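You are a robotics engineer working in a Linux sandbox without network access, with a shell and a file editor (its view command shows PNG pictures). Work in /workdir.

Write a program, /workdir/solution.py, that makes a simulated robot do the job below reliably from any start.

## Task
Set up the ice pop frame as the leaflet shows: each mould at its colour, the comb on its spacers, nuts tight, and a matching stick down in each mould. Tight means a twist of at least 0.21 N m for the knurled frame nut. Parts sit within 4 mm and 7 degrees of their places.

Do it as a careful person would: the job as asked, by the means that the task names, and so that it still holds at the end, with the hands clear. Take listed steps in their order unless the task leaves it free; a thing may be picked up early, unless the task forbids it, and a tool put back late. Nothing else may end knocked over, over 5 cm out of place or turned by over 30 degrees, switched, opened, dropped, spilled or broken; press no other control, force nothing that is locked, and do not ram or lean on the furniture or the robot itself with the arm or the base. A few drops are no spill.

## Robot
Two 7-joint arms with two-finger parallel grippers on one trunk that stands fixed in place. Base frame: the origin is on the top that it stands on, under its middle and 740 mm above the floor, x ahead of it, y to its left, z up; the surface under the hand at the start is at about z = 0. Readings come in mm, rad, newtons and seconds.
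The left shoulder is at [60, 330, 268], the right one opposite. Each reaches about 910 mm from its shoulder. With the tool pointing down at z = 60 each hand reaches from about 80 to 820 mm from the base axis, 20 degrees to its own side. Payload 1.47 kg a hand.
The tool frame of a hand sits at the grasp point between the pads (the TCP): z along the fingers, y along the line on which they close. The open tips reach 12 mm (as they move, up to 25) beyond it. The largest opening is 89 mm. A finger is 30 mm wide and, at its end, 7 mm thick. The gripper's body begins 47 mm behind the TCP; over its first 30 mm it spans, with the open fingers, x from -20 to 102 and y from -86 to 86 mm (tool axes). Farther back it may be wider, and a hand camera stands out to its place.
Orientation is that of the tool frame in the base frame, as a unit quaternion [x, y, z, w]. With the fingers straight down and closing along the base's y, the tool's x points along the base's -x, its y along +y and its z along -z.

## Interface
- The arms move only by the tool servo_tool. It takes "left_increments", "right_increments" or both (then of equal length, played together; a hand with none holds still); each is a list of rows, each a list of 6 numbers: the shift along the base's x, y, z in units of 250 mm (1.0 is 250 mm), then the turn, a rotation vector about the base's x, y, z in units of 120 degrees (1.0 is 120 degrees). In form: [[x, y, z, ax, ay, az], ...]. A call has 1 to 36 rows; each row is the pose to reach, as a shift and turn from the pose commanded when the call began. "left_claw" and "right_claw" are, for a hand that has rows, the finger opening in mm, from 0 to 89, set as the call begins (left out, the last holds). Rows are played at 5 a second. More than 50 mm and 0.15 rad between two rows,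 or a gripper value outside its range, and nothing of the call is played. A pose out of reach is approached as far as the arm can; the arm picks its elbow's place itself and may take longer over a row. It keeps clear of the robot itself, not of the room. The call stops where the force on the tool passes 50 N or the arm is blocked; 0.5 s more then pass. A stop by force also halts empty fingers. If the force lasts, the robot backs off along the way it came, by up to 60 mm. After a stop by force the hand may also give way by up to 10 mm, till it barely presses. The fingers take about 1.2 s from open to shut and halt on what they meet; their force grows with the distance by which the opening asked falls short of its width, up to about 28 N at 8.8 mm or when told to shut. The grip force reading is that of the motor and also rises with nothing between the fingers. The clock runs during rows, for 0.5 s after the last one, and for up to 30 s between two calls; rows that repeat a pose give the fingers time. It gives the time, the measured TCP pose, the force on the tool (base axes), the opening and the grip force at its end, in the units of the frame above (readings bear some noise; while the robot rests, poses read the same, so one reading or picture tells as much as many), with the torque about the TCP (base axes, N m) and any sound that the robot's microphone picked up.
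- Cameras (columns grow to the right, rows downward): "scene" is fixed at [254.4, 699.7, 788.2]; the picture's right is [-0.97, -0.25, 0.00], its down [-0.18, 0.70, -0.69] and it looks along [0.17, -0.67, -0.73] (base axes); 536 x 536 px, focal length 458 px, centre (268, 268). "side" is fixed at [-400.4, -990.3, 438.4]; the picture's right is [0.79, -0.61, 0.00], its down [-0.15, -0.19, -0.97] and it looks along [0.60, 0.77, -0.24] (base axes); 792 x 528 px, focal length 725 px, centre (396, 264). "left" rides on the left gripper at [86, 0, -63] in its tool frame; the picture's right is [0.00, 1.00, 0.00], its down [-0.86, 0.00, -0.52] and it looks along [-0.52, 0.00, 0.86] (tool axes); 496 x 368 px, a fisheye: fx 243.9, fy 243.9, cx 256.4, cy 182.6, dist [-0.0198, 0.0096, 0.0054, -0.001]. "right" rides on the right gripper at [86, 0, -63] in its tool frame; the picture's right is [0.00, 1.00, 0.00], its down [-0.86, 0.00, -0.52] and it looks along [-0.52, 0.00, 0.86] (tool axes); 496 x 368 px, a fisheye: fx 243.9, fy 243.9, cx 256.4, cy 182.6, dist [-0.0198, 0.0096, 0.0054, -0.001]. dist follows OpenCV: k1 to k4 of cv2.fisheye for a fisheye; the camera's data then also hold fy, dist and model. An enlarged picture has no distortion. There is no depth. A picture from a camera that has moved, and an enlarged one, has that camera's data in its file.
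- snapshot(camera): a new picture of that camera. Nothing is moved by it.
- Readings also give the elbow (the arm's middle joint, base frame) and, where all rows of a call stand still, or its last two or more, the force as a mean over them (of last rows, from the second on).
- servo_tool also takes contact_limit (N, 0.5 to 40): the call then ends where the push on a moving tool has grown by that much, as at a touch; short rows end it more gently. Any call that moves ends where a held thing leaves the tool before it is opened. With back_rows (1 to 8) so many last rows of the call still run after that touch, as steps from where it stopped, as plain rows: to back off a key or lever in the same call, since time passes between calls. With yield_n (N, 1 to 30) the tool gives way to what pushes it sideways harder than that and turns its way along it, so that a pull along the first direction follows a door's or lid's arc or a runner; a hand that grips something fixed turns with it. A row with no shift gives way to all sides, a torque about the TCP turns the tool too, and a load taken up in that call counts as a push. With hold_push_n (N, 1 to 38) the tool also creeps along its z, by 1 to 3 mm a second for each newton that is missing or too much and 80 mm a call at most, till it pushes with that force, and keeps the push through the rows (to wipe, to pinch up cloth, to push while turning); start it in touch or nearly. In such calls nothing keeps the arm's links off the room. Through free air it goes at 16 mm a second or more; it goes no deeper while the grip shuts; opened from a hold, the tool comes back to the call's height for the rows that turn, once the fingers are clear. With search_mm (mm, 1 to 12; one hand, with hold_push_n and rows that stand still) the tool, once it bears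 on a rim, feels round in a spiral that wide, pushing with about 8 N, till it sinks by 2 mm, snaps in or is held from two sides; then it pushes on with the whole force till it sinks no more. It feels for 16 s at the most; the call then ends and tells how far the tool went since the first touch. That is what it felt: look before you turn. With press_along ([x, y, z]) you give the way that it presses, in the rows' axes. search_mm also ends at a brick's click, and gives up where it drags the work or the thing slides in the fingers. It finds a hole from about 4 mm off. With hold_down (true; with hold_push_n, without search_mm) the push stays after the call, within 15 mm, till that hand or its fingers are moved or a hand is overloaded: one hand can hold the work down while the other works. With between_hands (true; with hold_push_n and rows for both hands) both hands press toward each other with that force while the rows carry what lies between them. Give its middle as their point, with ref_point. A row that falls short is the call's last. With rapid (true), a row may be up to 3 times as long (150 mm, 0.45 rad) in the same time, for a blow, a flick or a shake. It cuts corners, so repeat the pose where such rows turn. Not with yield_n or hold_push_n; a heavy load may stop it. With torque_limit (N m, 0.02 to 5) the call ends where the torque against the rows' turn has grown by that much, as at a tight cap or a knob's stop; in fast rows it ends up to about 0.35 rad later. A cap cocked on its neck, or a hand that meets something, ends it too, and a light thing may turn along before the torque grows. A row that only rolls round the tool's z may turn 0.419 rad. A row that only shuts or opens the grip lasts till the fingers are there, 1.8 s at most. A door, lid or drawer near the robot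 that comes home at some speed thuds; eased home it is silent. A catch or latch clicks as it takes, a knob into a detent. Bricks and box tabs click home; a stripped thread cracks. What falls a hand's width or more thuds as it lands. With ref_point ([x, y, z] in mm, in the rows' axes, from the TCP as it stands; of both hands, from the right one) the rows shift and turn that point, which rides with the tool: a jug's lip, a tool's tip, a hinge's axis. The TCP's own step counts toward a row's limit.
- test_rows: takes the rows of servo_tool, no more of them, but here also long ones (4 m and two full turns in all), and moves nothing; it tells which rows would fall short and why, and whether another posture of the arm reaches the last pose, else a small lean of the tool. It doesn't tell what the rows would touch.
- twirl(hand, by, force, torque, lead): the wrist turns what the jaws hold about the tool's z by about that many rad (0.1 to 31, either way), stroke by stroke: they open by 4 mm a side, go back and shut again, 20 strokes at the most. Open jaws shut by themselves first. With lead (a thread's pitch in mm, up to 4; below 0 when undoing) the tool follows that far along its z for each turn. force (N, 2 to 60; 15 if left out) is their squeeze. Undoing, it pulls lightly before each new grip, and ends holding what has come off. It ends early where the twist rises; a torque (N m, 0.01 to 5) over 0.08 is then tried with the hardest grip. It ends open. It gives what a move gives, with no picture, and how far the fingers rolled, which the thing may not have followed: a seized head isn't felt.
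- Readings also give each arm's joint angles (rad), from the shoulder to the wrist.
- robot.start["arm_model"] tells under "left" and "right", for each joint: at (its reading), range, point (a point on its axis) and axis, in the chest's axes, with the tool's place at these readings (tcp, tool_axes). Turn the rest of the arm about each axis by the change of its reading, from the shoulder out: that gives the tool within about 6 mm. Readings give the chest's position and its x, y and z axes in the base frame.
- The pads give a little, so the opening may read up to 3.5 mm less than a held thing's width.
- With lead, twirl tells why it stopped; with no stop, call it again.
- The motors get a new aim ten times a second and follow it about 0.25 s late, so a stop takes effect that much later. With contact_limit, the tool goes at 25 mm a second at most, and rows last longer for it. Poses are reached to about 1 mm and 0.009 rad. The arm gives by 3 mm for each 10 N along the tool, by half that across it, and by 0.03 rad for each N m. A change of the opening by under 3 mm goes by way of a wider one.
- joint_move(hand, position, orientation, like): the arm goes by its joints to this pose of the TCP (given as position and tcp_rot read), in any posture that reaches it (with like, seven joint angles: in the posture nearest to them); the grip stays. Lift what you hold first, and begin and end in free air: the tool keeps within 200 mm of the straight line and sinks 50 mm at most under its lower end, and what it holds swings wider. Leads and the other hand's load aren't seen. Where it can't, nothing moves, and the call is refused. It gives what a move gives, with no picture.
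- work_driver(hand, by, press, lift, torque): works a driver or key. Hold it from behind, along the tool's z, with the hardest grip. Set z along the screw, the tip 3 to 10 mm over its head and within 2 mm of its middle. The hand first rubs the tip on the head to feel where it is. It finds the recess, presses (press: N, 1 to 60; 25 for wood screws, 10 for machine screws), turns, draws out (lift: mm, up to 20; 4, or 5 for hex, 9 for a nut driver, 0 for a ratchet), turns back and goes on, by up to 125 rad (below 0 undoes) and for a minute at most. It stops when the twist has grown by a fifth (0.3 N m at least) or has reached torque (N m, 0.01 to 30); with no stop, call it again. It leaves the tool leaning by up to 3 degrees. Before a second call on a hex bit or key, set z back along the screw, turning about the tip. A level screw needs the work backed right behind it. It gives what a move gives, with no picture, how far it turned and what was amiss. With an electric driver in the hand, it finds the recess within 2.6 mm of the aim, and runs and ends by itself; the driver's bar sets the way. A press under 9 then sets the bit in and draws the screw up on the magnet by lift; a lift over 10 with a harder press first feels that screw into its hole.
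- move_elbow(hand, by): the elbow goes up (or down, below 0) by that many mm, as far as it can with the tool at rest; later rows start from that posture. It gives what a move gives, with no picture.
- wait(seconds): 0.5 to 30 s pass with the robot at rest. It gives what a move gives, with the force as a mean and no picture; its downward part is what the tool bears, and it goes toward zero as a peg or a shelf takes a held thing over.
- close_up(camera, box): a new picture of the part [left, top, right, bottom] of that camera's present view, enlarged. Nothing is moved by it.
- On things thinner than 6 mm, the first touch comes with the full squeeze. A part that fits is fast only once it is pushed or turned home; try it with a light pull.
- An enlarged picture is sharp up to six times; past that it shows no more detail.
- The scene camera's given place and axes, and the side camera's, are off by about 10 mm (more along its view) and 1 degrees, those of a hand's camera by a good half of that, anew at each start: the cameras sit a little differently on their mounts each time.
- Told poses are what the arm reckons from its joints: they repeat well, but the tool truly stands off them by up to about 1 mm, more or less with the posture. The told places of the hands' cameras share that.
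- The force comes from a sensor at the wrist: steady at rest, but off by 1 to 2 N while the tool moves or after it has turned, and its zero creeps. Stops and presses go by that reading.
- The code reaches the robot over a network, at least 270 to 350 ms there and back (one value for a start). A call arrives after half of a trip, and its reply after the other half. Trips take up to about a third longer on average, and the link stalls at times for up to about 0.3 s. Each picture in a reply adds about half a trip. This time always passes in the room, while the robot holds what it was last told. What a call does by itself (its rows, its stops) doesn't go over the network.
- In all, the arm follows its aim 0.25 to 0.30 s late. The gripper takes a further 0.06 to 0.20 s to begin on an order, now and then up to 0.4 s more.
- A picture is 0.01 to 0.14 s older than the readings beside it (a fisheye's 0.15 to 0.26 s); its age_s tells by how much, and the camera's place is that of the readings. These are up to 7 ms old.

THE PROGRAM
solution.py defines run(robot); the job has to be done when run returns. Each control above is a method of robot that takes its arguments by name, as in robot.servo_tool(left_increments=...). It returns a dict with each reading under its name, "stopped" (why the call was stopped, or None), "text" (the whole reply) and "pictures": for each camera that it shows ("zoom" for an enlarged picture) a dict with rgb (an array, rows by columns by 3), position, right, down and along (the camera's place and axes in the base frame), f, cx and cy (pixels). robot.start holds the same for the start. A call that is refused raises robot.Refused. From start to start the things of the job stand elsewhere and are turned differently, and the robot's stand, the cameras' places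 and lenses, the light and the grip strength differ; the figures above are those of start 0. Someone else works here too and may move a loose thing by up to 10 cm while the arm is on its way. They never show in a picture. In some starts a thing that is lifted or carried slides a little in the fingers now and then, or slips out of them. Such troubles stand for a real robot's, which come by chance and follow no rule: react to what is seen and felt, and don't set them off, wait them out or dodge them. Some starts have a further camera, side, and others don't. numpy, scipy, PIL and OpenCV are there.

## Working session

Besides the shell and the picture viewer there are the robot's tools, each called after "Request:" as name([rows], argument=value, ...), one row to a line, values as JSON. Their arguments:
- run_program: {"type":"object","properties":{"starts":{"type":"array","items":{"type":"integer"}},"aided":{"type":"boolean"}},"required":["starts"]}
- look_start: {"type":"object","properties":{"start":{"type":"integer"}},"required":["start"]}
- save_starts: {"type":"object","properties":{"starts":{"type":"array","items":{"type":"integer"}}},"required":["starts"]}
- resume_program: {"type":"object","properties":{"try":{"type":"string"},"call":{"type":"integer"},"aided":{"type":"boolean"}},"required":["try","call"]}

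Start 0 reads:
t: 0.0
left_position: [454.1, 89.2, 274.6]
left_tcp_rot: [0.0, 1.0, 0.0, 0.0]
left_wrist_force: [0.0, 0.0, 0.0]
left_moment: [0.0, 0.0, 0.0]
left_gripper_width: 88.7
left_gripper_force: 0.1
left_joint angles: [0.499, -0.052, 0.049, 1.965, 0.002, 1.229, -2.595]
left_elbow: [91.1, 309.9, 563.0]
right_position: [462.3, -365.1, 283.4]
right_tcp_rot: [0.002, 1.0, 0.001, 0.0]
right_wrist_force: [0.0, 0.0, 0.0]
right_moment: [0.0, 0.0, 0.0]
right_gripper_width: 88.7
right_gripper_force: 0.0
right_joint angles: [-1.037, -0.386, 0.815, 2.133, 0.29, 1.293, 2.805]
right_elbow: [54.1, -244.0, 553.0]
chest position: [-0.0, 0.2, 267.8]
chest axes: [[1.0, 0.0, 0.0], [0.0, 1.0, 0.0], [0.0, 0.0, 1.0]]
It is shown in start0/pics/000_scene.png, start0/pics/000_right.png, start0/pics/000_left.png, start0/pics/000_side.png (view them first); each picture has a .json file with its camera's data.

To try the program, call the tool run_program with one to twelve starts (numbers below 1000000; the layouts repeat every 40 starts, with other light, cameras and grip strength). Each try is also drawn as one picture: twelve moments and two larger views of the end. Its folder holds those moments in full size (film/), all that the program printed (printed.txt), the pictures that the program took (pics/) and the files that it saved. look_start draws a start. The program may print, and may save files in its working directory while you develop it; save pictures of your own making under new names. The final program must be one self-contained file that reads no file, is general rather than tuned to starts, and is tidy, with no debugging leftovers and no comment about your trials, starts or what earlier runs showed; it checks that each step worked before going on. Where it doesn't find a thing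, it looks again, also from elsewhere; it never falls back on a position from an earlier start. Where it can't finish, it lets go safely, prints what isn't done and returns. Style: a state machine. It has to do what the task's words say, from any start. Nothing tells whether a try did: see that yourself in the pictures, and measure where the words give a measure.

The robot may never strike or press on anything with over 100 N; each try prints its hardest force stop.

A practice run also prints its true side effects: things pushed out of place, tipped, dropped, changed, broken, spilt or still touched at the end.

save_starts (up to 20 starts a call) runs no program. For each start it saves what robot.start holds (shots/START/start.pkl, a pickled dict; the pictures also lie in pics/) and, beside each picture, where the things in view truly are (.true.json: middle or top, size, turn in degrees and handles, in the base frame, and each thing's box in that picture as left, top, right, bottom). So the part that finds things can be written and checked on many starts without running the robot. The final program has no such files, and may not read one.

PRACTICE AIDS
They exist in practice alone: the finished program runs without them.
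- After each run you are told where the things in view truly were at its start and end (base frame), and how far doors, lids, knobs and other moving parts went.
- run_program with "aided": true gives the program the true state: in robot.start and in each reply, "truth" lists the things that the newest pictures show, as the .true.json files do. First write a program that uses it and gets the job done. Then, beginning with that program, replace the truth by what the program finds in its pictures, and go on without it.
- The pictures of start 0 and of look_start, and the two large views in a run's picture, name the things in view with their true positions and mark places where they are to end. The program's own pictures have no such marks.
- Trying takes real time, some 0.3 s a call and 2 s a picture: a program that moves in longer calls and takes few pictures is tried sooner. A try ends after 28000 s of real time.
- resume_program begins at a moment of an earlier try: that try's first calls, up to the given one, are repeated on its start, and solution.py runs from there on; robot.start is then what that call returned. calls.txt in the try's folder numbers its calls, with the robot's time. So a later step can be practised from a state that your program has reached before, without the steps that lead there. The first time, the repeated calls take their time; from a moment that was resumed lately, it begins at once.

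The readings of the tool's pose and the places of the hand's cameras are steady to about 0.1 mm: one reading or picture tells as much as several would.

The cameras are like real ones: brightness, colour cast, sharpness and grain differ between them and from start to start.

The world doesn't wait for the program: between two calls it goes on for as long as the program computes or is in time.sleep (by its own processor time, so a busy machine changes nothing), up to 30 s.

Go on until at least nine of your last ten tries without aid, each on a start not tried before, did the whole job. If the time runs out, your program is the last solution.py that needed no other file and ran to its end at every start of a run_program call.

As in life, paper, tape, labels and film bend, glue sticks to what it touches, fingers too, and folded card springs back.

```bash
cd /workdir; ls -laR . | head -50; cat start0/pics/*.json; nproc; free -g
```

```text
.:
total 16
drwxr-xr-x  4 agent agent 4096 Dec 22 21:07 .
drwxr-xr-x 22 root  root  4096 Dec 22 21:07 ..
drwxr-xr-x  2 agent agent 4096 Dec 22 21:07 pics
drwxr-xr-x  3 agent agent 4096 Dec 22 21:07 start0

./pics:
total 8
drwxr-xr-x 2 agent agent 4096 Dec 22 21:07 .
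drwxr-xr-x 4 agent agent 4096 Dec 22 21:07 ..

./start0:
total 12
drwxr-xr-x 3 agent agent 4096 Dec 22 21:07 .
drwxr-xr-x 4 agent agent 4096 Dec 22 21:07 ..
drwxr-xr-x 2 agent agent 4096 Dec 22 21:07 pics

./start0/pics:
total 1516
drwxr-xr-x 2 agent agent   4096 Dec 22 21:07 .
drwxr-xr-x 3 agent agent   4096 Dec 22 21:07 ..
-rw-r--r-- 1 agent agent    268 Jan  1  1970 000_left.json
-rw-r--r-- 1 agent agent 252068 Jan  1  1970 000_left.png
-rw-r--r-- 1 agent agent    270 Jan  1  1970 000_right.json
-rw-r--r-- 1 agent agent 256762 Jan  1  1970 000_right.png
-rw-r--r-- 1 agent agent    193 Jan  1  1970 000_scene.json
-rw-r--r-- 1 agent agent 476712 Jan  1  1970 000_scene.png
-rw-r--r-- 1 agent agent    194 Jan  1  1970 000_side.json
-rw-r--r-- 1 agent agent 534358 Jan  1  1970 000_side.png
{"position": [368.2, 89.2, 337.7], "right": [0.0015, 1.0, -0.0004], "down": [0.8562, -0.0011, 0.5166], "along": [0.5166, -0.001, -0.8563], "f": 243.9, "cx": 256.4, "cy": 182.6, "fy": 243.9, "dist": [-0.0198, 0.0096, 0.0054, -0.001], "model": "fisheye", "age_s": 0.193}{"position": [376.5, -365.4, 346.7], "right": [0.0039, 1.0, 0.0011], "down": [0.8563, -0.0039, 0.5166], "along": [0.5166, -0.0011, -0.8563], "f": 243.9, "cx": 256.4, "cy": 182.6, "fy": 243.9, "dist": [-0.0198, 0.0096, 0.0054, -0.001], "model": "fisheye", "age_s": 0.199}{"position": [254.4, 699.7, 788.2], "right": [-0.9685, -0.249, 0.0], "down": [-0.181, 0.7039, -0.6868], "along": [0.171, -0.6652, -0.7268], "f": 458.3, "cx": 268.0, "cy": 268.0, "age_s": 0.102}{"position": [-400.4, -990.3, 438.4], "right": [0.7888, -0.6146, 0.0], "down": [-0.147, -0.1887, -0.971], "along": [0.5968, 0.7659, -0.2392], "f": 725.3, "cx": 396.0, "cy": 264.0, "age_s": 0.12}2
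               total        used        free      shared  buff/cache   available
Mem:               3           0           3           0           0           3
Swap:              0           0           0
```

View /workdir/start0/pics/000_scene.png

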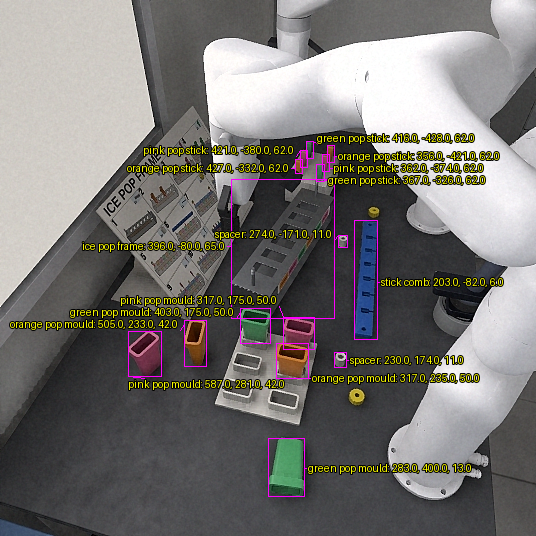

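View /workdir/start0/pics/000_right.png

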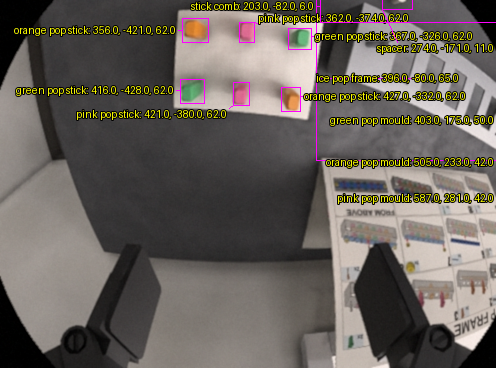

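View /workdir/start0/pics/000_left.png

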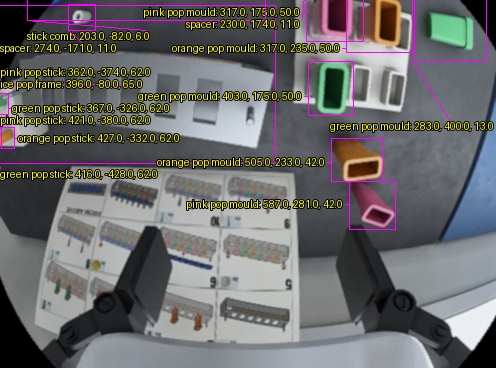

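View /workdir/start0/pics/000_side.png

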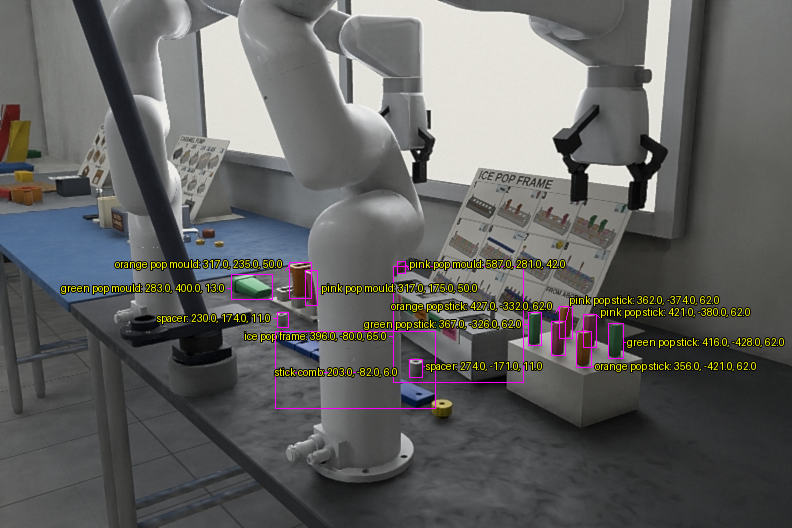

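Request:
save_starts(starts=[0,1,2,3,4,5,6,7,8,9,10,11,12,13,14,15,16,17,18,19])

```text
shots/0: start.pkl, pics/000_scene.true.json, pics/000_right.true.json, pics/000_left.true.json, pics/000_side.true.json
shots/1: start.pkl, pics/000_scene.true.json, pics/000_right.true.json, pics/000_left.true.json, pics/000_side.true.json
shots/2: start.pkl, pics/000_scene.true.json, pics/000_right.true.json, pics/000_left.true.json, pics/000_side.true.json
shots/3: start.pkl, pics/000_scene.true.json, pics/000_right.true.json, pics/000_left.true.json, pics/000_side.true.json
shots/4: start.pkl, pics/000_scene.true.json, pics/000_right.true.json, pics/000_left.true.json, pics/000_side.true.json
shots/5: start.pkl, pics/000_scene.true.json, pics/000_right.true.json, pics/000_left.true.json, pics/000_side.true.json
shots/6: start.pkl, pics/000_scene.true.json, pics/000_right.true.json, pics/000_left.true.json, pics/000_side.true.json
shots/7: start.pkl, pics/000_scene.true.json, pics/000_right.true.json, pics/000_left.true.json, pics/000_side.true.json
shots/8: start.pkl, pics/000_scene.true.json, pics/000_right.true.json, pics/000_left.true.json, pics/000_side.true.json
shots/9: start.pkl, pics/000_scene.true.json, pics/000_right.true.json, pics/000_left.true.json, pics/000_side.true.json
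shots/10: start.pkl, pics/000_scene.true.json, pics/000_right.true.json, pics/000_left.true.json, pics/000_side.true.json
shots/11: start.pkl, pics/000_scene.true.json, pics/000_right.true.json, pics/000_left.true.json, pics/000_side.true.json
shots/12: start.pkl, pics/000_scene.true.json, pics/000_right.true.json, pics/000_left.true.json, pics/000_side.true.json
shots/13: start.pkl, pics/000_scene.true.json, pics/000_right.true.json, pics/000_left.true.json, pics/000_side.true.json
shots/14: start.pkl, pics/000_scene.true.json, pics/000_right.true.json, pics/000_left.true.json, pics/000_side.true.json
shots/15: start.pkl, pics/000_scene.true.json, pics/000_right.true.json, pics/000_left.true.json, pics/000_side.true.json
shots/16: start.pkl, pics/000_scene.true.json, pics/000_right.true.json, pics/000_left.true.json, pics/000_side.true.json
shots/17: start.pkl, pics/000_scene.true.json, pics/000_right.true.json, pics/000_left.true.json, pics/000_side.true.json
shots/18: start.pkl, pics/000_scene.true.json, pics/000_right.true.json, pics/000_left.true.json, pics/000_side.true.json
shots/19: start.pkl, pics/000_scene.true.json, pics/000_right.true.json, pics/000_left.true.json, pics/000_side.true.json
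```

```bash
cd /workdir; ls . shots shots/0 shots/0/* pics | head -60; python3 -c "
import cv2,scipy,numpy,sys;print(cv2.__version__,scipy.__version__,numpy.__version__,sys.version)"; pip list 2>/dev/null
```

```text
shots/0/start.pkl

.:
pics
shots
start0

pics:

shots:
0
1
10
11
12
13
14
15
16
17
18
19
2
3
4
5
6
7
8
9

shots/0:
pics
start.pkl

shots/0/pics:
000_left.json
000_left.png
000_left.true.json
000_right.json
000_right.png
000_right.true.json
000_scene.json
000_scene.png
000_scene.true.json
000_side.json
000_side.png
000_side.true.json
4.12.0 1.16.1 2.3.5 3.13.15 (main, Aug  5 2026, 12:25:43) [GCC 15.3.0]
```

```bash
cd /workdir; python3 -c "
import json,pickle
for t in json.load(open('shots/0/pics/000_scene.true.json')): print(t)
s=pickle.load(open('shots/0/start.pkl','rb'))
for k,v in s.items():
    if k=='pictures': print({c:{a:(b.shape if a=='rgb' else type(b)) for a,b in p.items()} for c,p in v.items()})
    else: print(k,v)
"; python3 -c "
import pkgutil
print([m.name for m in pkgutil.iter_modules() if 'site' in str(m.module_finder)])"; which gcc g++ cc
```

```text
time_s
things
stopped None
text t: 0.0
left_position: [454.1, 89.2, 274.6]
left_tcp_rot: [0.0, 1.0, 0.0, 0.0]
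left_wrist_force: [0.0, 0.0, 0.0]
left_moment: [0.0, 0.0, 0.0]
left_gripper_width: 88.7
left_gripper_force: 0.1
left_joint angles: [0.499, -0.052, 0.049, 1.965, 0.002, 1.229, -2.595]
left_elbow: [91.1, 309.9, 563.0]
right_position: [462.3, -365.1, 283.4]
right_tcp_rot: [0.002, 1.0, 0.001, 0.0]
right_wrist_force: [0.0, 0.0, 0.0]
right_moment: [0.0, 0.0, 0.0]
right_gripper_width: 88.7
right_gripper_force: 0.0
right_joint angles: [-1.037, -0.386, 0.815, 2.133, 0.29, 1.293, 2.805]
right_elbow: [54.1, -244.0, 553.0]
chest position: [-0.0, 0.2, 267.8]
chest axes: [[1.0, 0.0, 0.0], [0.0, 1.0, 0.0], [0.0, 0.0, 1.0]]
t 0.0
left_position [454.1, 89.2, 274.6]
left_tcp_rot [0.0, 1.0, 0.0, 0.0]
left_wrist_force [0.0, 0.0, 0.0]
left_moment [0.0, 0.0, 0.0]
left_gripper_width 88.7
left_gripper_force 0.1
left_joint angles [0.499, -0.052, 0.049, 1.965, 0.002, 1.229, -2.595]
left_elbow [91.1, 309.9, 563.0]
right_position [462.3, -365.1, 283.4]
right_tcp_rot [0.002, 1.0, 0.001, 0.0]
right_wrist_force [0.0, 0.0, 0.0]
right_moment [0.0, 0.0, 0.0]
right_gripper_width 88.7
right_gripper_force 0.0
right_joint angles [-1.037, -0.386, 0.815, 2.133, 0.29, 1.293, 2.805]
right_elbow [54.1, -244.0, 553.0]
chest position [-0.0, 0.2, 267.8]
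chest axes [[1.0, 0.0, 0.0], [0.0, 1.0, 0.0], [0.0, 0.0, 1.0]]
{'scene': {'position': <class 'numpy.ndarray'>, 'right': <class 'numpy.ndarray'>, 'down': <class 'numpy.ndarray'>, 'along': <class 'numpy.ndarray'>, 'f': <class 'float'>, 'cx': <class 'float'>, 'cy': <class 'float'>, 'age_s': <class 'float'>, 'rgb': (536, 536, 3)}, 'right': {'position': <class 'numpy.ndarray'>, 'right': <class 'numpy.ndarray'>, 'down': <class 'numpy.ndarray'>, 'along': <class 'numpy.ndarray'>, 'f': <class 'float'>, 'cx': <class 'float'>, 'cy': <class 'float'>, 'fy': <class 'float'>, 'dist': <class 'numpy.ndarray'>, 'model': <class 'str'>, 'age_s': <class 'float'>, 'rgb': (368, 496, 3)}, 'left': {'position': <class 'numpy.ndarray'>, 'right': <class 'numpy.ndarray'>, 'down': <class 'numpy.ndarray'>, 'along': <class 'numpy.ndarray'>, 'f': <class 'float'>, 'cx': <class 'float'>, 'cy': <class 'float'>, 'fy': <class 'float'>, 'dist': <class 'numpy.ndarray'>, 'model': <class 'str'>, 'age_s': <class 'float'>, 'rgb': (368, 496, 3)}, 'side': {'position': <class 'numpy.ndarray'>, 'right': <class 'numpy.ndarray'>, 'down': <class 'numpy.ndarray'>, 'along': <class 'numpy.ndarray'>, 'f': <class 'float'>, 'cx': <class 'float'>, 'cy': <class 'float'>, 'age_s': <class 'float'>, 'rgb': (528, 792, 3)}}
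arm_model {'left': {'at': [0.49829, -0.05184, 0.04904, 1.96472, 0.00244, 1.22924, -2.59565], 'range': [[-3.05433, 3.05433], [-2.02458, 2.05949], [-3.05433, 3.05433], [-0.05236, 3.15905], [-3.05433, 3.05433], [-1.65806, 3.10669], [-3.05433, 3.05433]], 'point': [[60.0, 330.0, 0.0], [60.0, 330.0, 0.0], [46.7, 337.2, 292.6], [91.5, 310.0, 295.4], [389.2, 128.6, 253.4], [389.2, 128.6, 253.4], [454.1, 89.2, 156.4]], 'axis': [[0.0, 0.0, -1.0], [0.478, 0.8784, 0.0], [0.0455, -0.0247, -0.9987], [0.5204, 0.8539, 0.0025], [-0.8049, 0.4895, 0.3355], [0.5197, 0.8544, 0.0002], [0.0004, -0.0005, 1.0]], 'slides': [False, False, False, False, False, False, False], 'tcp': [454.1, 89.2, 6.6], 'tool_axes': [[-1.0, 0.0005, 0.0004], [0.0005, 1.0, 0.0005], [-0.0004, 0.0005, -1.0]]}, 'right': {'at': [-1.03603, -0.38572, 0.81542, 2.13227, 0.2906, 1.29329, 2.80405], 'range': [[-3.05433, 3.05433], [-2.02458, 2.05949], [-3.05433, 3.05433], [-0.05236, 3.15905], [-3.05433, 3.05433], [-1.65806, 3.10669], [-3.05433, 3.05433]], 'point': [[60.0, -330.0, 0.0], [60.0, -330.0, 0.0], [3.8, -235.2, 271.5], [53.7, -244.4, 285.1], [390.7, -340.3, 262.3], [390.7, -340.3, 262.3], [462.3, -365.5, 165.2]], 'axis': [[0.0, 0.0, 1.0], [0.8604, 0.5096, 0.0], [-0.1917, 0.3237, 0.9265], [0.2461, 0.9297, -0.2739], [0.9063, -0.3209, -0.275], [0.3342, 0.9425, 0.0016], [-0.0005, 0.0019, -1.0]], 'slides': [False, False, False, False, False, False, False], 'tcp': [462.3, -365.2, 15.4], 'tool_axes': [[-1.0, 0.0031, 0.0005], [0.0031, 1.0, 0.0019], [-0.0005, 0.0019, -1.0]]}}
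['OpenGL', 'PIL', 'absl', 'etils', 'fsspec', 'glfw', 'importlib_resources', 'mujoco', 'numpy', 'scipy', 'typing_extensions', 'zipp']which: no gcc in (/usr/local/sbin:/usr/local/bin:/usr/sbin:/usr/bin:/sbin:/bin)
which: no g++ in (/usr/local/sbin:/usr/local/bin:/usr/sbin:/usr/bin:/sbin:/bin)
which: no cc in (/usr/local/sbin:/usr/local/bin:/usr/sbin:/usr/bin:/sbin:/bin)
```

```bash
cd /workdir; mkdir -p v; python3 -c "
from PIL import Image
for k in range(2):
    W=Image.new('RGB',(536*3,536*2))
    for i in range(6):
        W.paste(Image.open(f'shots/{k*6+i}/pics/000_scene.png'),(536*(i%3),536*(i//3)))
    W.save(f'v/m{k}.png')
"
```

```text
(no output)
```

View /workdir/v/m0.png

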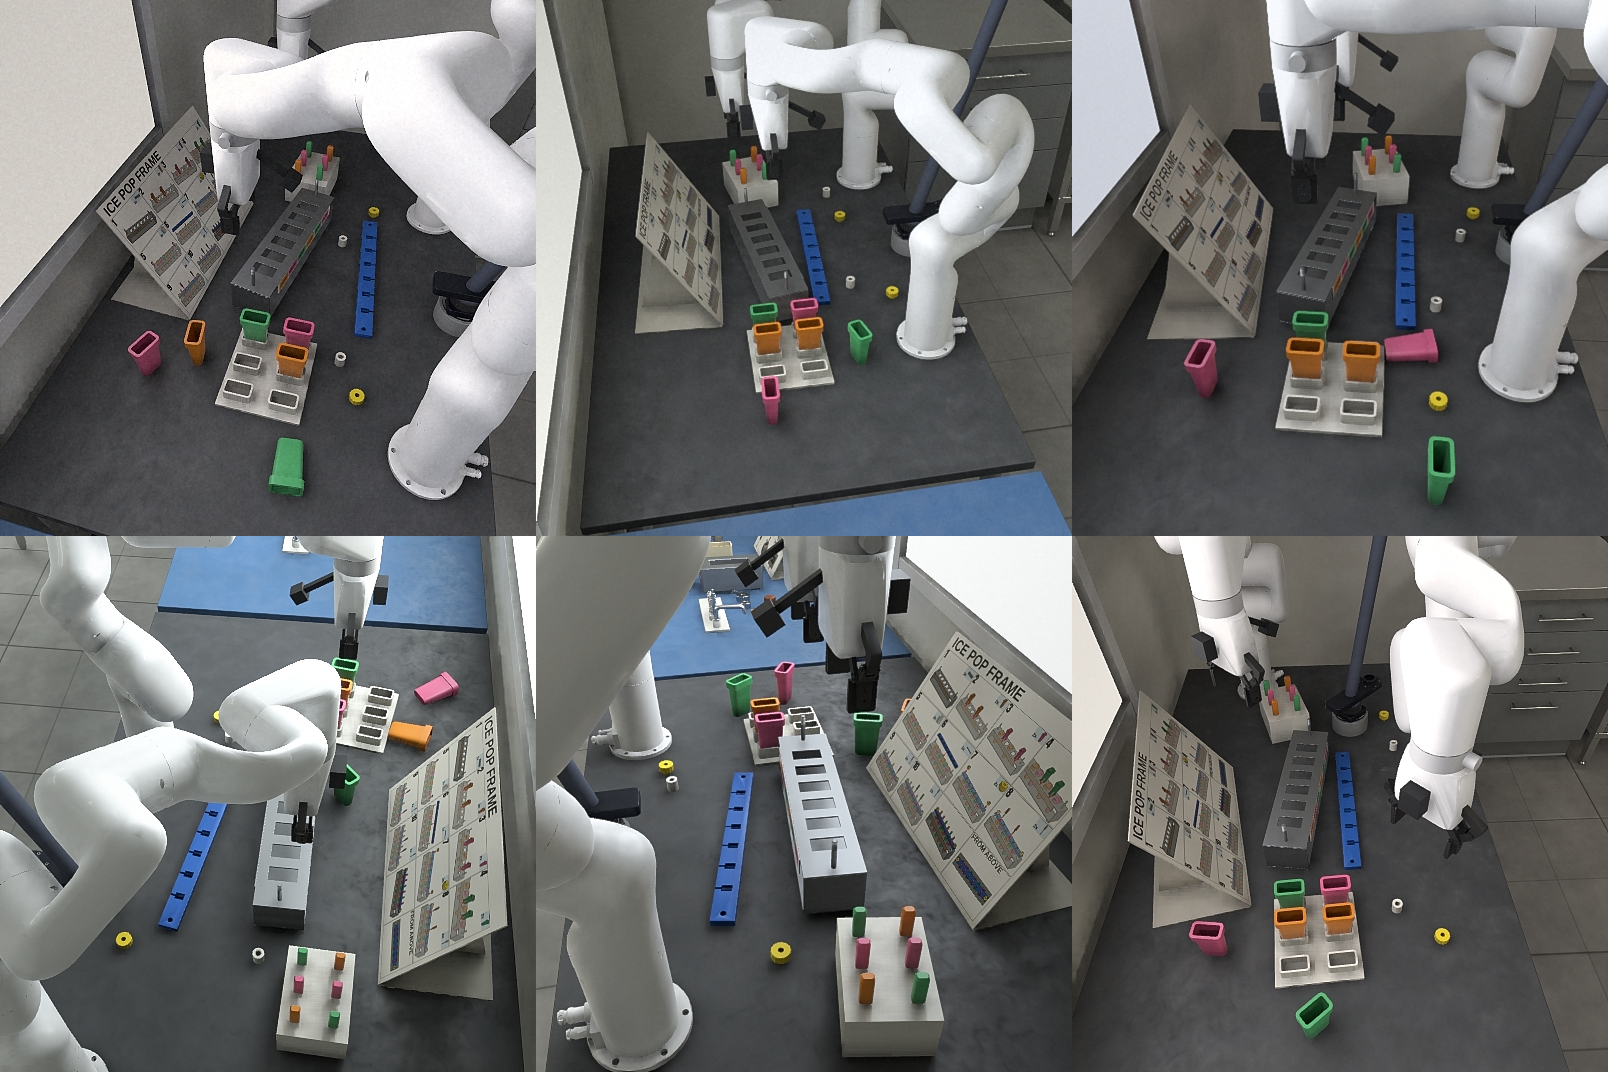

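```bash
cd /workdir; python3 -c "
import json,pickle
for t in json.load(open('shots/0/pics/000_scene.true.json'))['things']: print(t)
"
```

```text
{'name': 'ice pop frame', 'centre': [396.0, -80.0, 65.0], 'size': [372.0, 92.0, 130.0], 'yaw': -102.0, 'tilt': 0, 'foot_top_z': [0.0, 130.0], 'box': [231, 179, 334, 318]}
{'name': 'orange pop mould', 'centre': [505.0, 233.0, 42.0], 'size': [32.0, 56.0, 84.0], 'yaw': 9.0, 'tilt': 0, 'foot_top_z': [0.0, 84.0], 'box': [184, 320, 206, 366]}
{'name': 'pink pop mould', 'centre': [317.0, 175.0, 50.0], 'size': [32.0, 56.0, 84.0], 'yaw': -90.0, 'tilt': 0, 'foot_top_z': [8.0, 92.0], 'box': [283, 317, 314, 349]}
{'name': 'green pop mould', 'centre': [283.0, 400.0, 13.0], 'size': [32.0, 56.0, 84.0], 'yaw': -83.0, 'tilt': 85, 'foot_top_z': [-6.0, 33.0], 'box': [268, 438, 304, 496]}
{'name': 'orange pop mould', 'centre': [317.0, 235.0, 50.0], 'size': [32.0, 56.0, 84.0], 'yaw': -90.0, 'tilt': 0, 'foot_top_z': [8.0, 92.0], 'box': [276, 343, 308, 378]}
{'name': 'green pop mould', 'centre': [403.0, 175.0, 50.0], 'size': [32.0, 56.0, 84.0], 'yaw': -90.0, 'tilt': 0, 'foot_top_z': [8.0, 92.0], 'box': [240, 308, 270, 343]}
{'name': 'pink pop mould', 'centre': [587.0, 281.0, 42.0], 'size': [32.0, 56.0, 84.0], 'yaw': 158.0, 'tilt': 0, 'foot_top_z': [0.0, 84.0], 'box': [128, 331, 161, 376]}
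{'name': 'orange pop stick', 'centre': [356.0, -421.0, 62.0], 'size': [12.0, 16.0, 116.0], 'yaw': -96.0, 'tilt': 0, 'foot_top_z': [4.0, 120.0], 'box': [327, 145, 334, 162]}
{'name': 'pink pop stick', 'centre': [421.0, -380.0, 62.0], 'size': [12.0, 16.0, 116.0], 'yaw': -96.0, 'tilt': 0, 'foot_top_z': [4.0, 120.0], 'box': [300, 150, 307, 167]}
{'name': 'green pop stick', 'centre': [416.0, -428.0, 62.0], 'size': [12.0, 16.0, 116.0], 'yaw': -96.0, 'tilt': 0, 'foot_top_z': [4.0, 120.0], 'box': [306, 141, 313, 158]}
{'name': 'orange pop stick', 'centre': [427.0, -332.0, 62.0], 'size': [12.0, 16.0, 116.0], 'yaw': -96.0, 'tilt': 0, 'foot_top_z': [4.0, 120.0], 'box': [295, 159, 302, 173]}
{'name': 'green pop stick', 'centre': [367.0, -326.0, 62.0], 'size': [12.0, 16.0, 116.0], 'yaw': -96.0, 'tilt': 0, 'foot_top_z': [4.0, 120.0], 'box': [316, 164, 324, 181]}
{'name': 'pink pop stick', 'centre': [362.0, -374.0, 62.0], 'size': [12.0, 16.0, 116.0], 'yaw': -96.0, 'tilt': 0, 'foot_top_z': [4.0, 120.0], 'box': [322, 154, 329, 171]}
{'name': 'stick comb', 'centre': [203.0, -82.0, 6.0], 'size': [368.0, 36.0, 12.0], 'yaw': -86.0, 'tilt': 0, 'foot_top_z': [0.0, 12.0], 'box': [354, 220, 377, 339]}
{'name': 'spacer', 'centre': [230.0, 174.0, 11.0], 'size': [20.0, 20.0, 22.0], 'yaw': -50.0, 'tilt': 0, 'foot_top_z': [0.0, 22.0], 'box': [334, 352, 346, 367]}
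{'name': 'spacer', 'centre': [274.0, -171.0, 11.0], 'size': [20.0, 20.0, 22.0], 'yaw': -34.0, 'tilt': 0, 'foot_top_z': [0.0, 22.0], 'box': [338, 235, 347, 247]}
```

Request:
save_starts(starts=[20,21,22,23,24,25,26,27,28,29,30,31,32,33,34,35,36,37,38,39])

```text
shots/20: start.pkl, pics/000_scene.true.json, pics/000_right.true.json, pics/000_left.true.json, pics/000_side.true.json
shots/21: start.pkl, pics/000_scene.true.json, pics/000_right.true.json, pics/000_left.true.json, pics/000_side.true.json
shots/22: start.pkl, pics/000_scene.true.json, pics/000_right.true.json, pics/000_left.true.json, pics/000_side.true.json
shots/23: start.pkl, pics/000_scene.true.json, pics/000_right.true.json, pics/000_left.true.json, pics/000_side.true.json
shots/24: start.pkl, pics/000_scene.true.json, pics/000_right.true.json, pics/000_left.true.json, pics/000_side.true.json
shots/25: start.pkl, pics/000_scene.true.json, pics/000_right.true.json, pics/000_left.true.json, pics/000_side.true.json
shots/26: start.pkl, pics/000_scene.true.json, pics/000_right.true.json, pics/000_left.true.json, pics/000_side.true.json
shots/27: start.pkl, pics/000_scene.true.json, pics/000_right.true.json, pics/000_left.true.json, pics/000_side.true.json
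shots/28: start.pkl, pics/000_scene.true.json, pics/000_right.true.json, pics/000_left.true.json, pics/000_side.true.json
shots/29: start.pkl, pics/000_scene.true.json, pics/000_right.true.json, pics/000_left.true.json, pics/000_side.true.json
shots/30: start.pkl, pics/000_scene.true.json, pics/000_right.true.json, pics/000_left.true.json, pics/000_side.true.json
shots/31: start.pkl, pics/000_scene.true.json, pics/000_right.true.json, pics/000_left.true.json, pics/000_side.true.json
shots/32: start.pkl, pics/000_scene.true.json, pics/000_right.true.json, pics/000_left.true.json, pics/000_side.true.json
shots/33: start.pkl, pics/000_scene.true.json, pics/000_right.true.json, pics/000_left.true.json, pics/000_side.true.json
shots/34: start.pkl, pics/000_scene.true.json, pics/000_right.true.json, pics/000_left.true.json, pics/000_side.true.json
shots/35: start.pkl, pics/000_scene.true.json, pics/000_right.true.json, pics/000_left.true.json, pics/000_side.true.json
shots/36: start.pkl, pics/000_scene.true.json, pics/000_right.true.json, pics/000_left.true.json, pics/000_side.true.json
shots/37: start.pkl, pics/000_scene.true.json, pics/000_right.true.json, pics/000_left.true.json, pics/000_side.true.json
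shots/38: start.pkl, pics/000_scene.true.json, pics/000_right.true.json, pics/000_left.true.json, pics/000_side.true.json
shots/39: start.pkl, pics/000_scene.true.json, pics/000_right.true.json, pics/000_left.true.json, pics/000_side.true.json
```

```bash
cd /workdir; cat > lay.py <<'E'
import json,pickle,glob,numpy as np,cv2
def things(s):
    d={}
    for f in glob.glob(f'shots/{s}/pics/*.true.json'):
        for t in json.load(open(f))['things']:
            d[(t['name'],tuple(t.get('centre',t.get('top',[0]))))]=t
    return list(d.values())
if __name__=='__main__':
    names={}
    for k in range(2):
        W=np.full((4*330,5*400,3),255,np.uint8)
        for i in range(20):
            s=k*20+i
            ox,oy=400*(i%5),330*(i//5)
            P=lambda x,y:(int(ox+200-y*.36),int(oy+300-x*.36))
            cv2.putText(W,str(s),(ox+5,oy+20),0,.6,(0,0,0))
            cv2.rectangle(W,(ox,oy),(ox+399,oy+329),(0,0,0))
            for y in(330,-330): cv2.circle(W,P(60,y),22,(0,0,0))
            for t in things(s):
                names.setdefault(t['name'],[]).append((s,t))
                c=t['centre'];sz=t['size'];a=np.radians(t['yaw'])
                col=(0,0,0)
                for n,cc in dict(orange=(0,128,255),pink=(180,60,255),green=(0,160,0),comb=(255,0,0),nut=(0,200,200)).items():
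                    if n in t['name']: col=cc
                sx,sy=sz[:2]
                if t['tilt']>45: sx=sz[2]
                pts=[P(c[0]+u*sx/2*np.cos(a)-v*sy/2*np.sin(a),c[1]+u*sx/2*np.sin(a)+v*sy/2*np.cos(a)) for u,v in((1,1),(1,-1),(-1,-1),(-1,1))]
                cv2.polylines(W,[np.array(pts)],True,col,2 if t['tilt']>45 else 1)
                cv2.line(W,P(*c[:2]),P(c[0]+sx/2*np.cos(a),c[1]+sx/2*np.sin(a)),col)
        cv2.imwrite(f'v/lay{k}.png',W)
    for n,L in names.items():
        C=np.array([t['centre'] for s,t in L]);print(n,len(L),C.min(0),C.max(0),set(tuple(t['size']) for s,t in L),sorted(set(t['tilt'] for s,t in L)),min(t['yaw'] for s,t in L),max(t['yaw'] for s,t in L))
E
python3 lay.py; python3 -c "
import pickle
for s in range(0,40,2):
    d=pickle.load(open(f'shots/{s}/start.pkl','rb'));p=d['pictures']
    print(s,d['left_position'],d['right_position'],d['chest position'],p['scene']['position'],p['scene']['f'],p['left']['f'],p['right']['f'],'side' in p)
"
```

```text
ice pop frame 40 [ 244. -231.   65.] [407. 178.  65.] {(372.0, 92.0, 130.0)} [0] -144.0 99.0
orange pop mould 80 [182.  74.  13.] [687. 520.  50.] {(32.0, 56.0, 84.0)} [0, 85] -170.0 152.0
pink pop mould 80 [185.  16.  13.] [767. 638.  50.] {(32.0, 56.0, 84.0)} [0, 21, 37, 85] -172.0 177.0
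green pop mould 80 [148.  38.  13.] [700. 605.  50.] {(32.0, 56.0, 84.0)} [0, 46, 85] -176.0 178.0
orange pop stick 80 [  69. -588.   62.] [489. -50.  62.] {(12.0, 16.0, 116.0)} [0] -154.0 -57.0
pink pop stick 80 [  92. -543.   62.] [485. -80.  62.] {(12.0, 16.0, 116.0)} [0] -154.0 -57.0
green pop stick 80 [ 114. -591.   62.] [481. -34.  62.] {(12.0, 16.0, 116.0)} [0] -154.0 -57.0
stick comb 40 [  79. -250.    6.] [306. 262.   6.] {(368.0, 36.0, 12.0)} [0] -139.0 95.0
spacer 80 [ -37. -412.   11.] [409. 488.  11.] {(20.0, 20.0, 22.0)} [0] -177.0 173.0
0 [454.1, 89.2, 274.6] [462.3, -365.1, 283.4] [-0.0, 0.2, 267.8] [254.4 699.7 788.2] 458.3 243.9 243.9 True
2 [394.3, 308.7, 342.6] [388.9, -47.6, 300.4] [-0.1, -0.2, 268.1] [292.  941.5 698.6] 532.4 243.9 243.9 True
4 [368.6, 131.8, 309.3] [352.8, -170.3, 356.6] [0.1, -0.0, 268.2] [ 171.6 -765.   646.7] 595.8 243.9 243.9 True
6 [437.4, 236.8, 317.2] [372.4, -121.1, 327.3] [-0.1, 0.1, 268.1] [ 625.1 -500.4  800.3] 521.3 243.9 243.9 True
8 [383.1, 82.0, 371.9] [334.4, -203.8, 352.2] [0.0, -0.1, 268.1] [139.3 825.6 667. ] 565.2 243.9 243.9 True
10 [424.6, 183.1, 309.6] [344.4, -186.1, 352.5] [-0.2, -0.0, 267.9] [159.7 769.1 763. ] 529.9 243.9 243.9 True
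12 [379.7, 96.7, 295.1] [346.1, -183.4, 373.8] [0.0, -0.1, 268.0] [ 596.   907.3 1064.1] 697.4 243.9 243.9 True
14 [388.7, 48.5, 327.5] [378.2, -266.1, 347.4] [0.1, 0.1, 267.9] [-327.1 -563.8  641.9] 482.9 243.9 243.9 True
16 [385.8, 65.8, 282.8] [426.7, -275.1, 324.6] [-0.1, -0.0, 267.9] [616.  640.9 824.3] 520.7 243.9 243.9 True
18 [379.0, 98.2, 342.1] [377.9, -268.1, 294.2] [0.0, 0.0, 268.1] [ 587.2 -978.7  916.6] 736.3 243.9 243.9 True
20 [465.9, 352.0, 271.1] [381.2, -90.8, 308.0] [0.0, -0.0, 268.0] [ 167.1 -674.4  669.8] 553.1 243.9 243.9 True
22 [462.9, -9.3, 314.3] [357.4, -396.1, 375.9] [-0.1, 0.2, 267.9] [486.  630.9 720.7] 668.7 243.9 243.9 True
24 [397.4, 236.9, 340.3] [371.5, -122.2, 354.9] [-0.3, 0.0, 267.9] [-120.4 -305.2  911.9] 624.0 243.9 243.9 True
26 [460.9, 205.6, 309.1] [356.2, -162.7, 327.5] [-0.0, -0.1, 268.0] [-88.5   5.2 776.2] 226.2 243.9 243.9 True
28 [384.9, 72.1, 333.9] [395.8, -239.6, 338.4] [0.0, -0.1, 268.0] [ 641.9 -487.1  882.5] 468.9 243.9 243.9 True
30 [337.0, 199.1, 378.0] [436.3, -153.6, 286.7] [0.1, -0.1, 268.1] [598.1 730.  772.9] 503.2 243.9 243.9 True
32 [374.8, 114.3, 341.3] [413.8, -206.6, 282.6] [-0.1, 0.1, 268.0] [ 619.1 -458.4  879.1] 502.2 243.9 243.9 True
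34 [448.4, 113.9, 273.5] [361.4, -150.3, 312.9] [0.1, -0.0, 268.1] [-84.7   1.  779.5] 256.8 243.9 243.9 True
36 [466.9, 459.5, 286.8] [387.7, 56.5, 351.1] [-0.1, 0.0, 268.0] [1057.2  598.4  667.5] 526.6 243.9 243.9 True
38 [372.8, 119.7, 354.6] [381.3, -262.4, 359.5] [0.1, -0.1, 268.1] [-146.1 -403.2  850.1] 532.3 243.9 243.9 True
```

View /workdir/v/lay0.png

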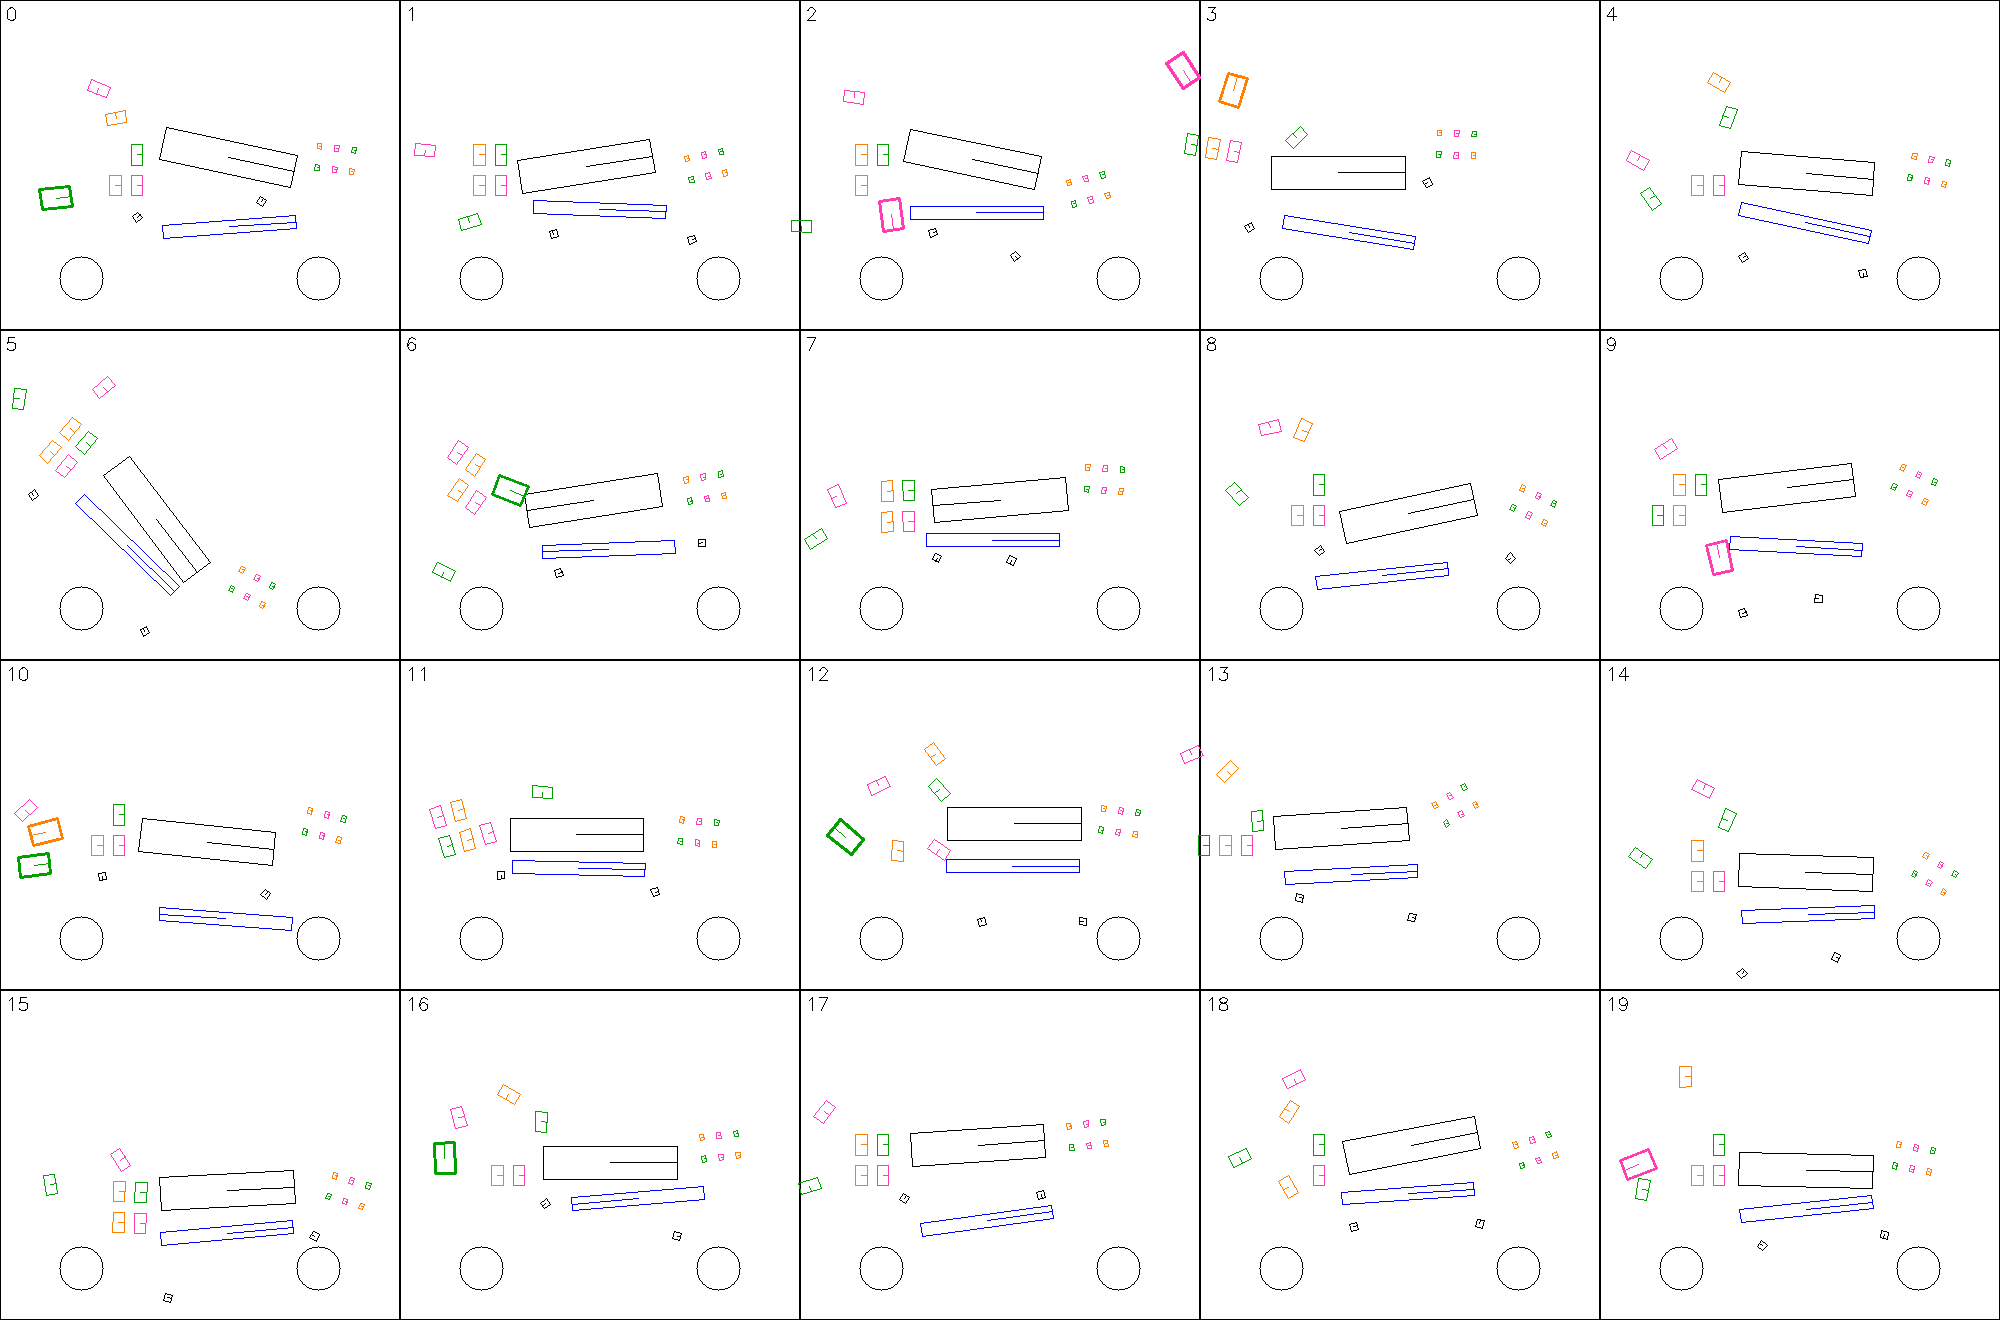

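View /workdir/v/lay1.png

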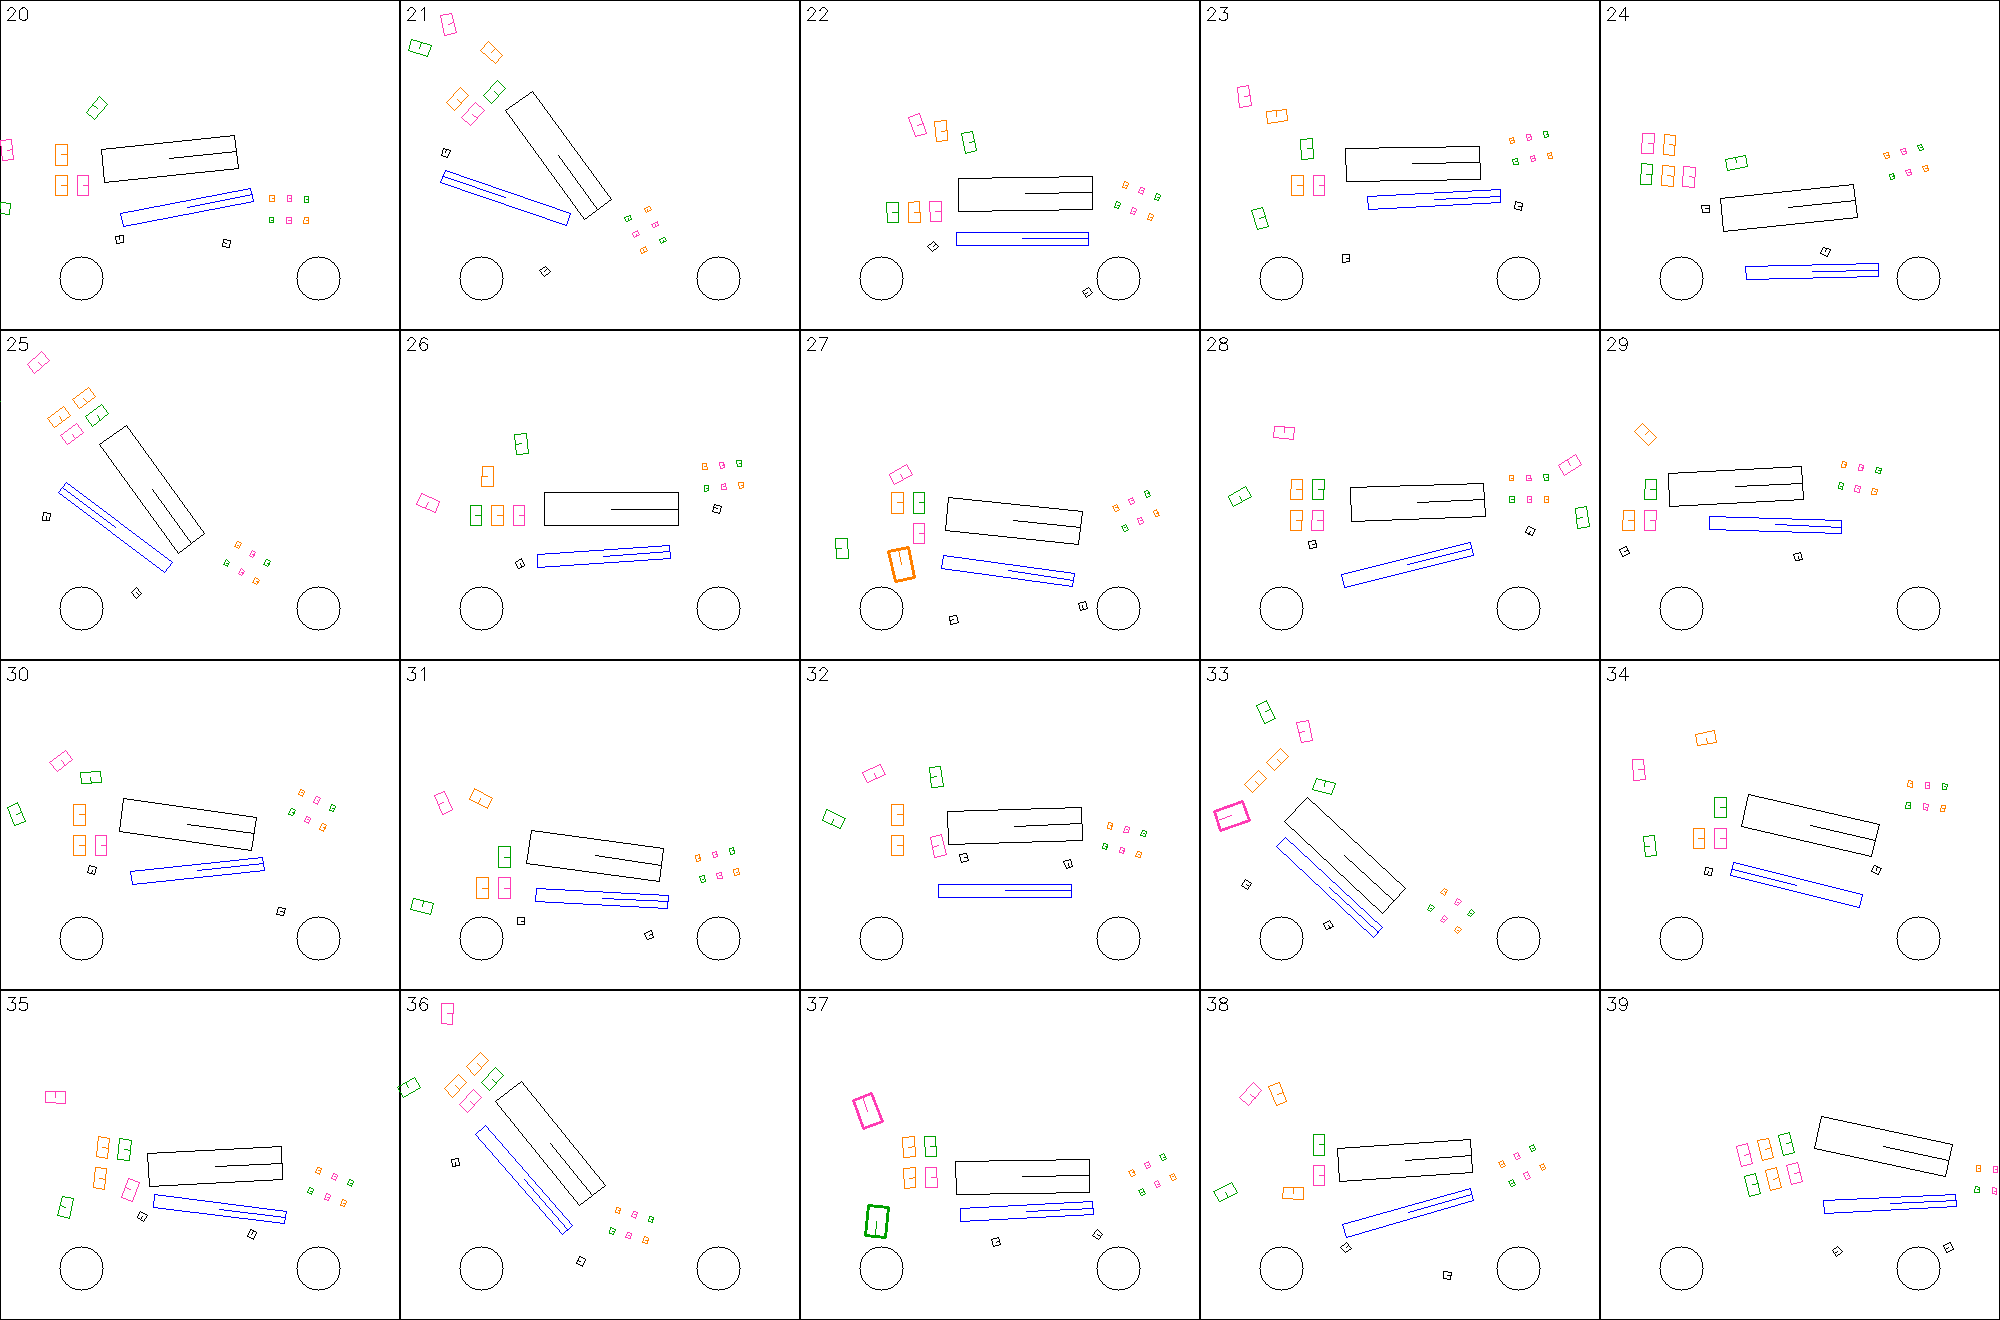

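```bash
cd /workdir; cat > solution.py <<'E'
import numpy as np, pickle
def run(robot):
    print(robot.start.get('truth'))
    for cam,box in [('side',[430,160,640,370]),('side',[455,175,555,275]),('side',[535,185,635,285]),('side',[430,230,530,330]),('side',[510,240,610,340]),('scene',[225,175,345,325]),('scene',[330,200,400,345]),('scene',[325,345,385,410]),('scene',[255,430,325,500]),('scene',[210,300,325,425]),('side',[500,300,650,430])]:
        r=robot.close_up(camera=cam,box=box)
        z=r['pictures']['zoom']
        print(r['text'],{k:(v.shape if k=='rgb' else v) for k,v in z.items()})
E
```

```text
(no output)
```

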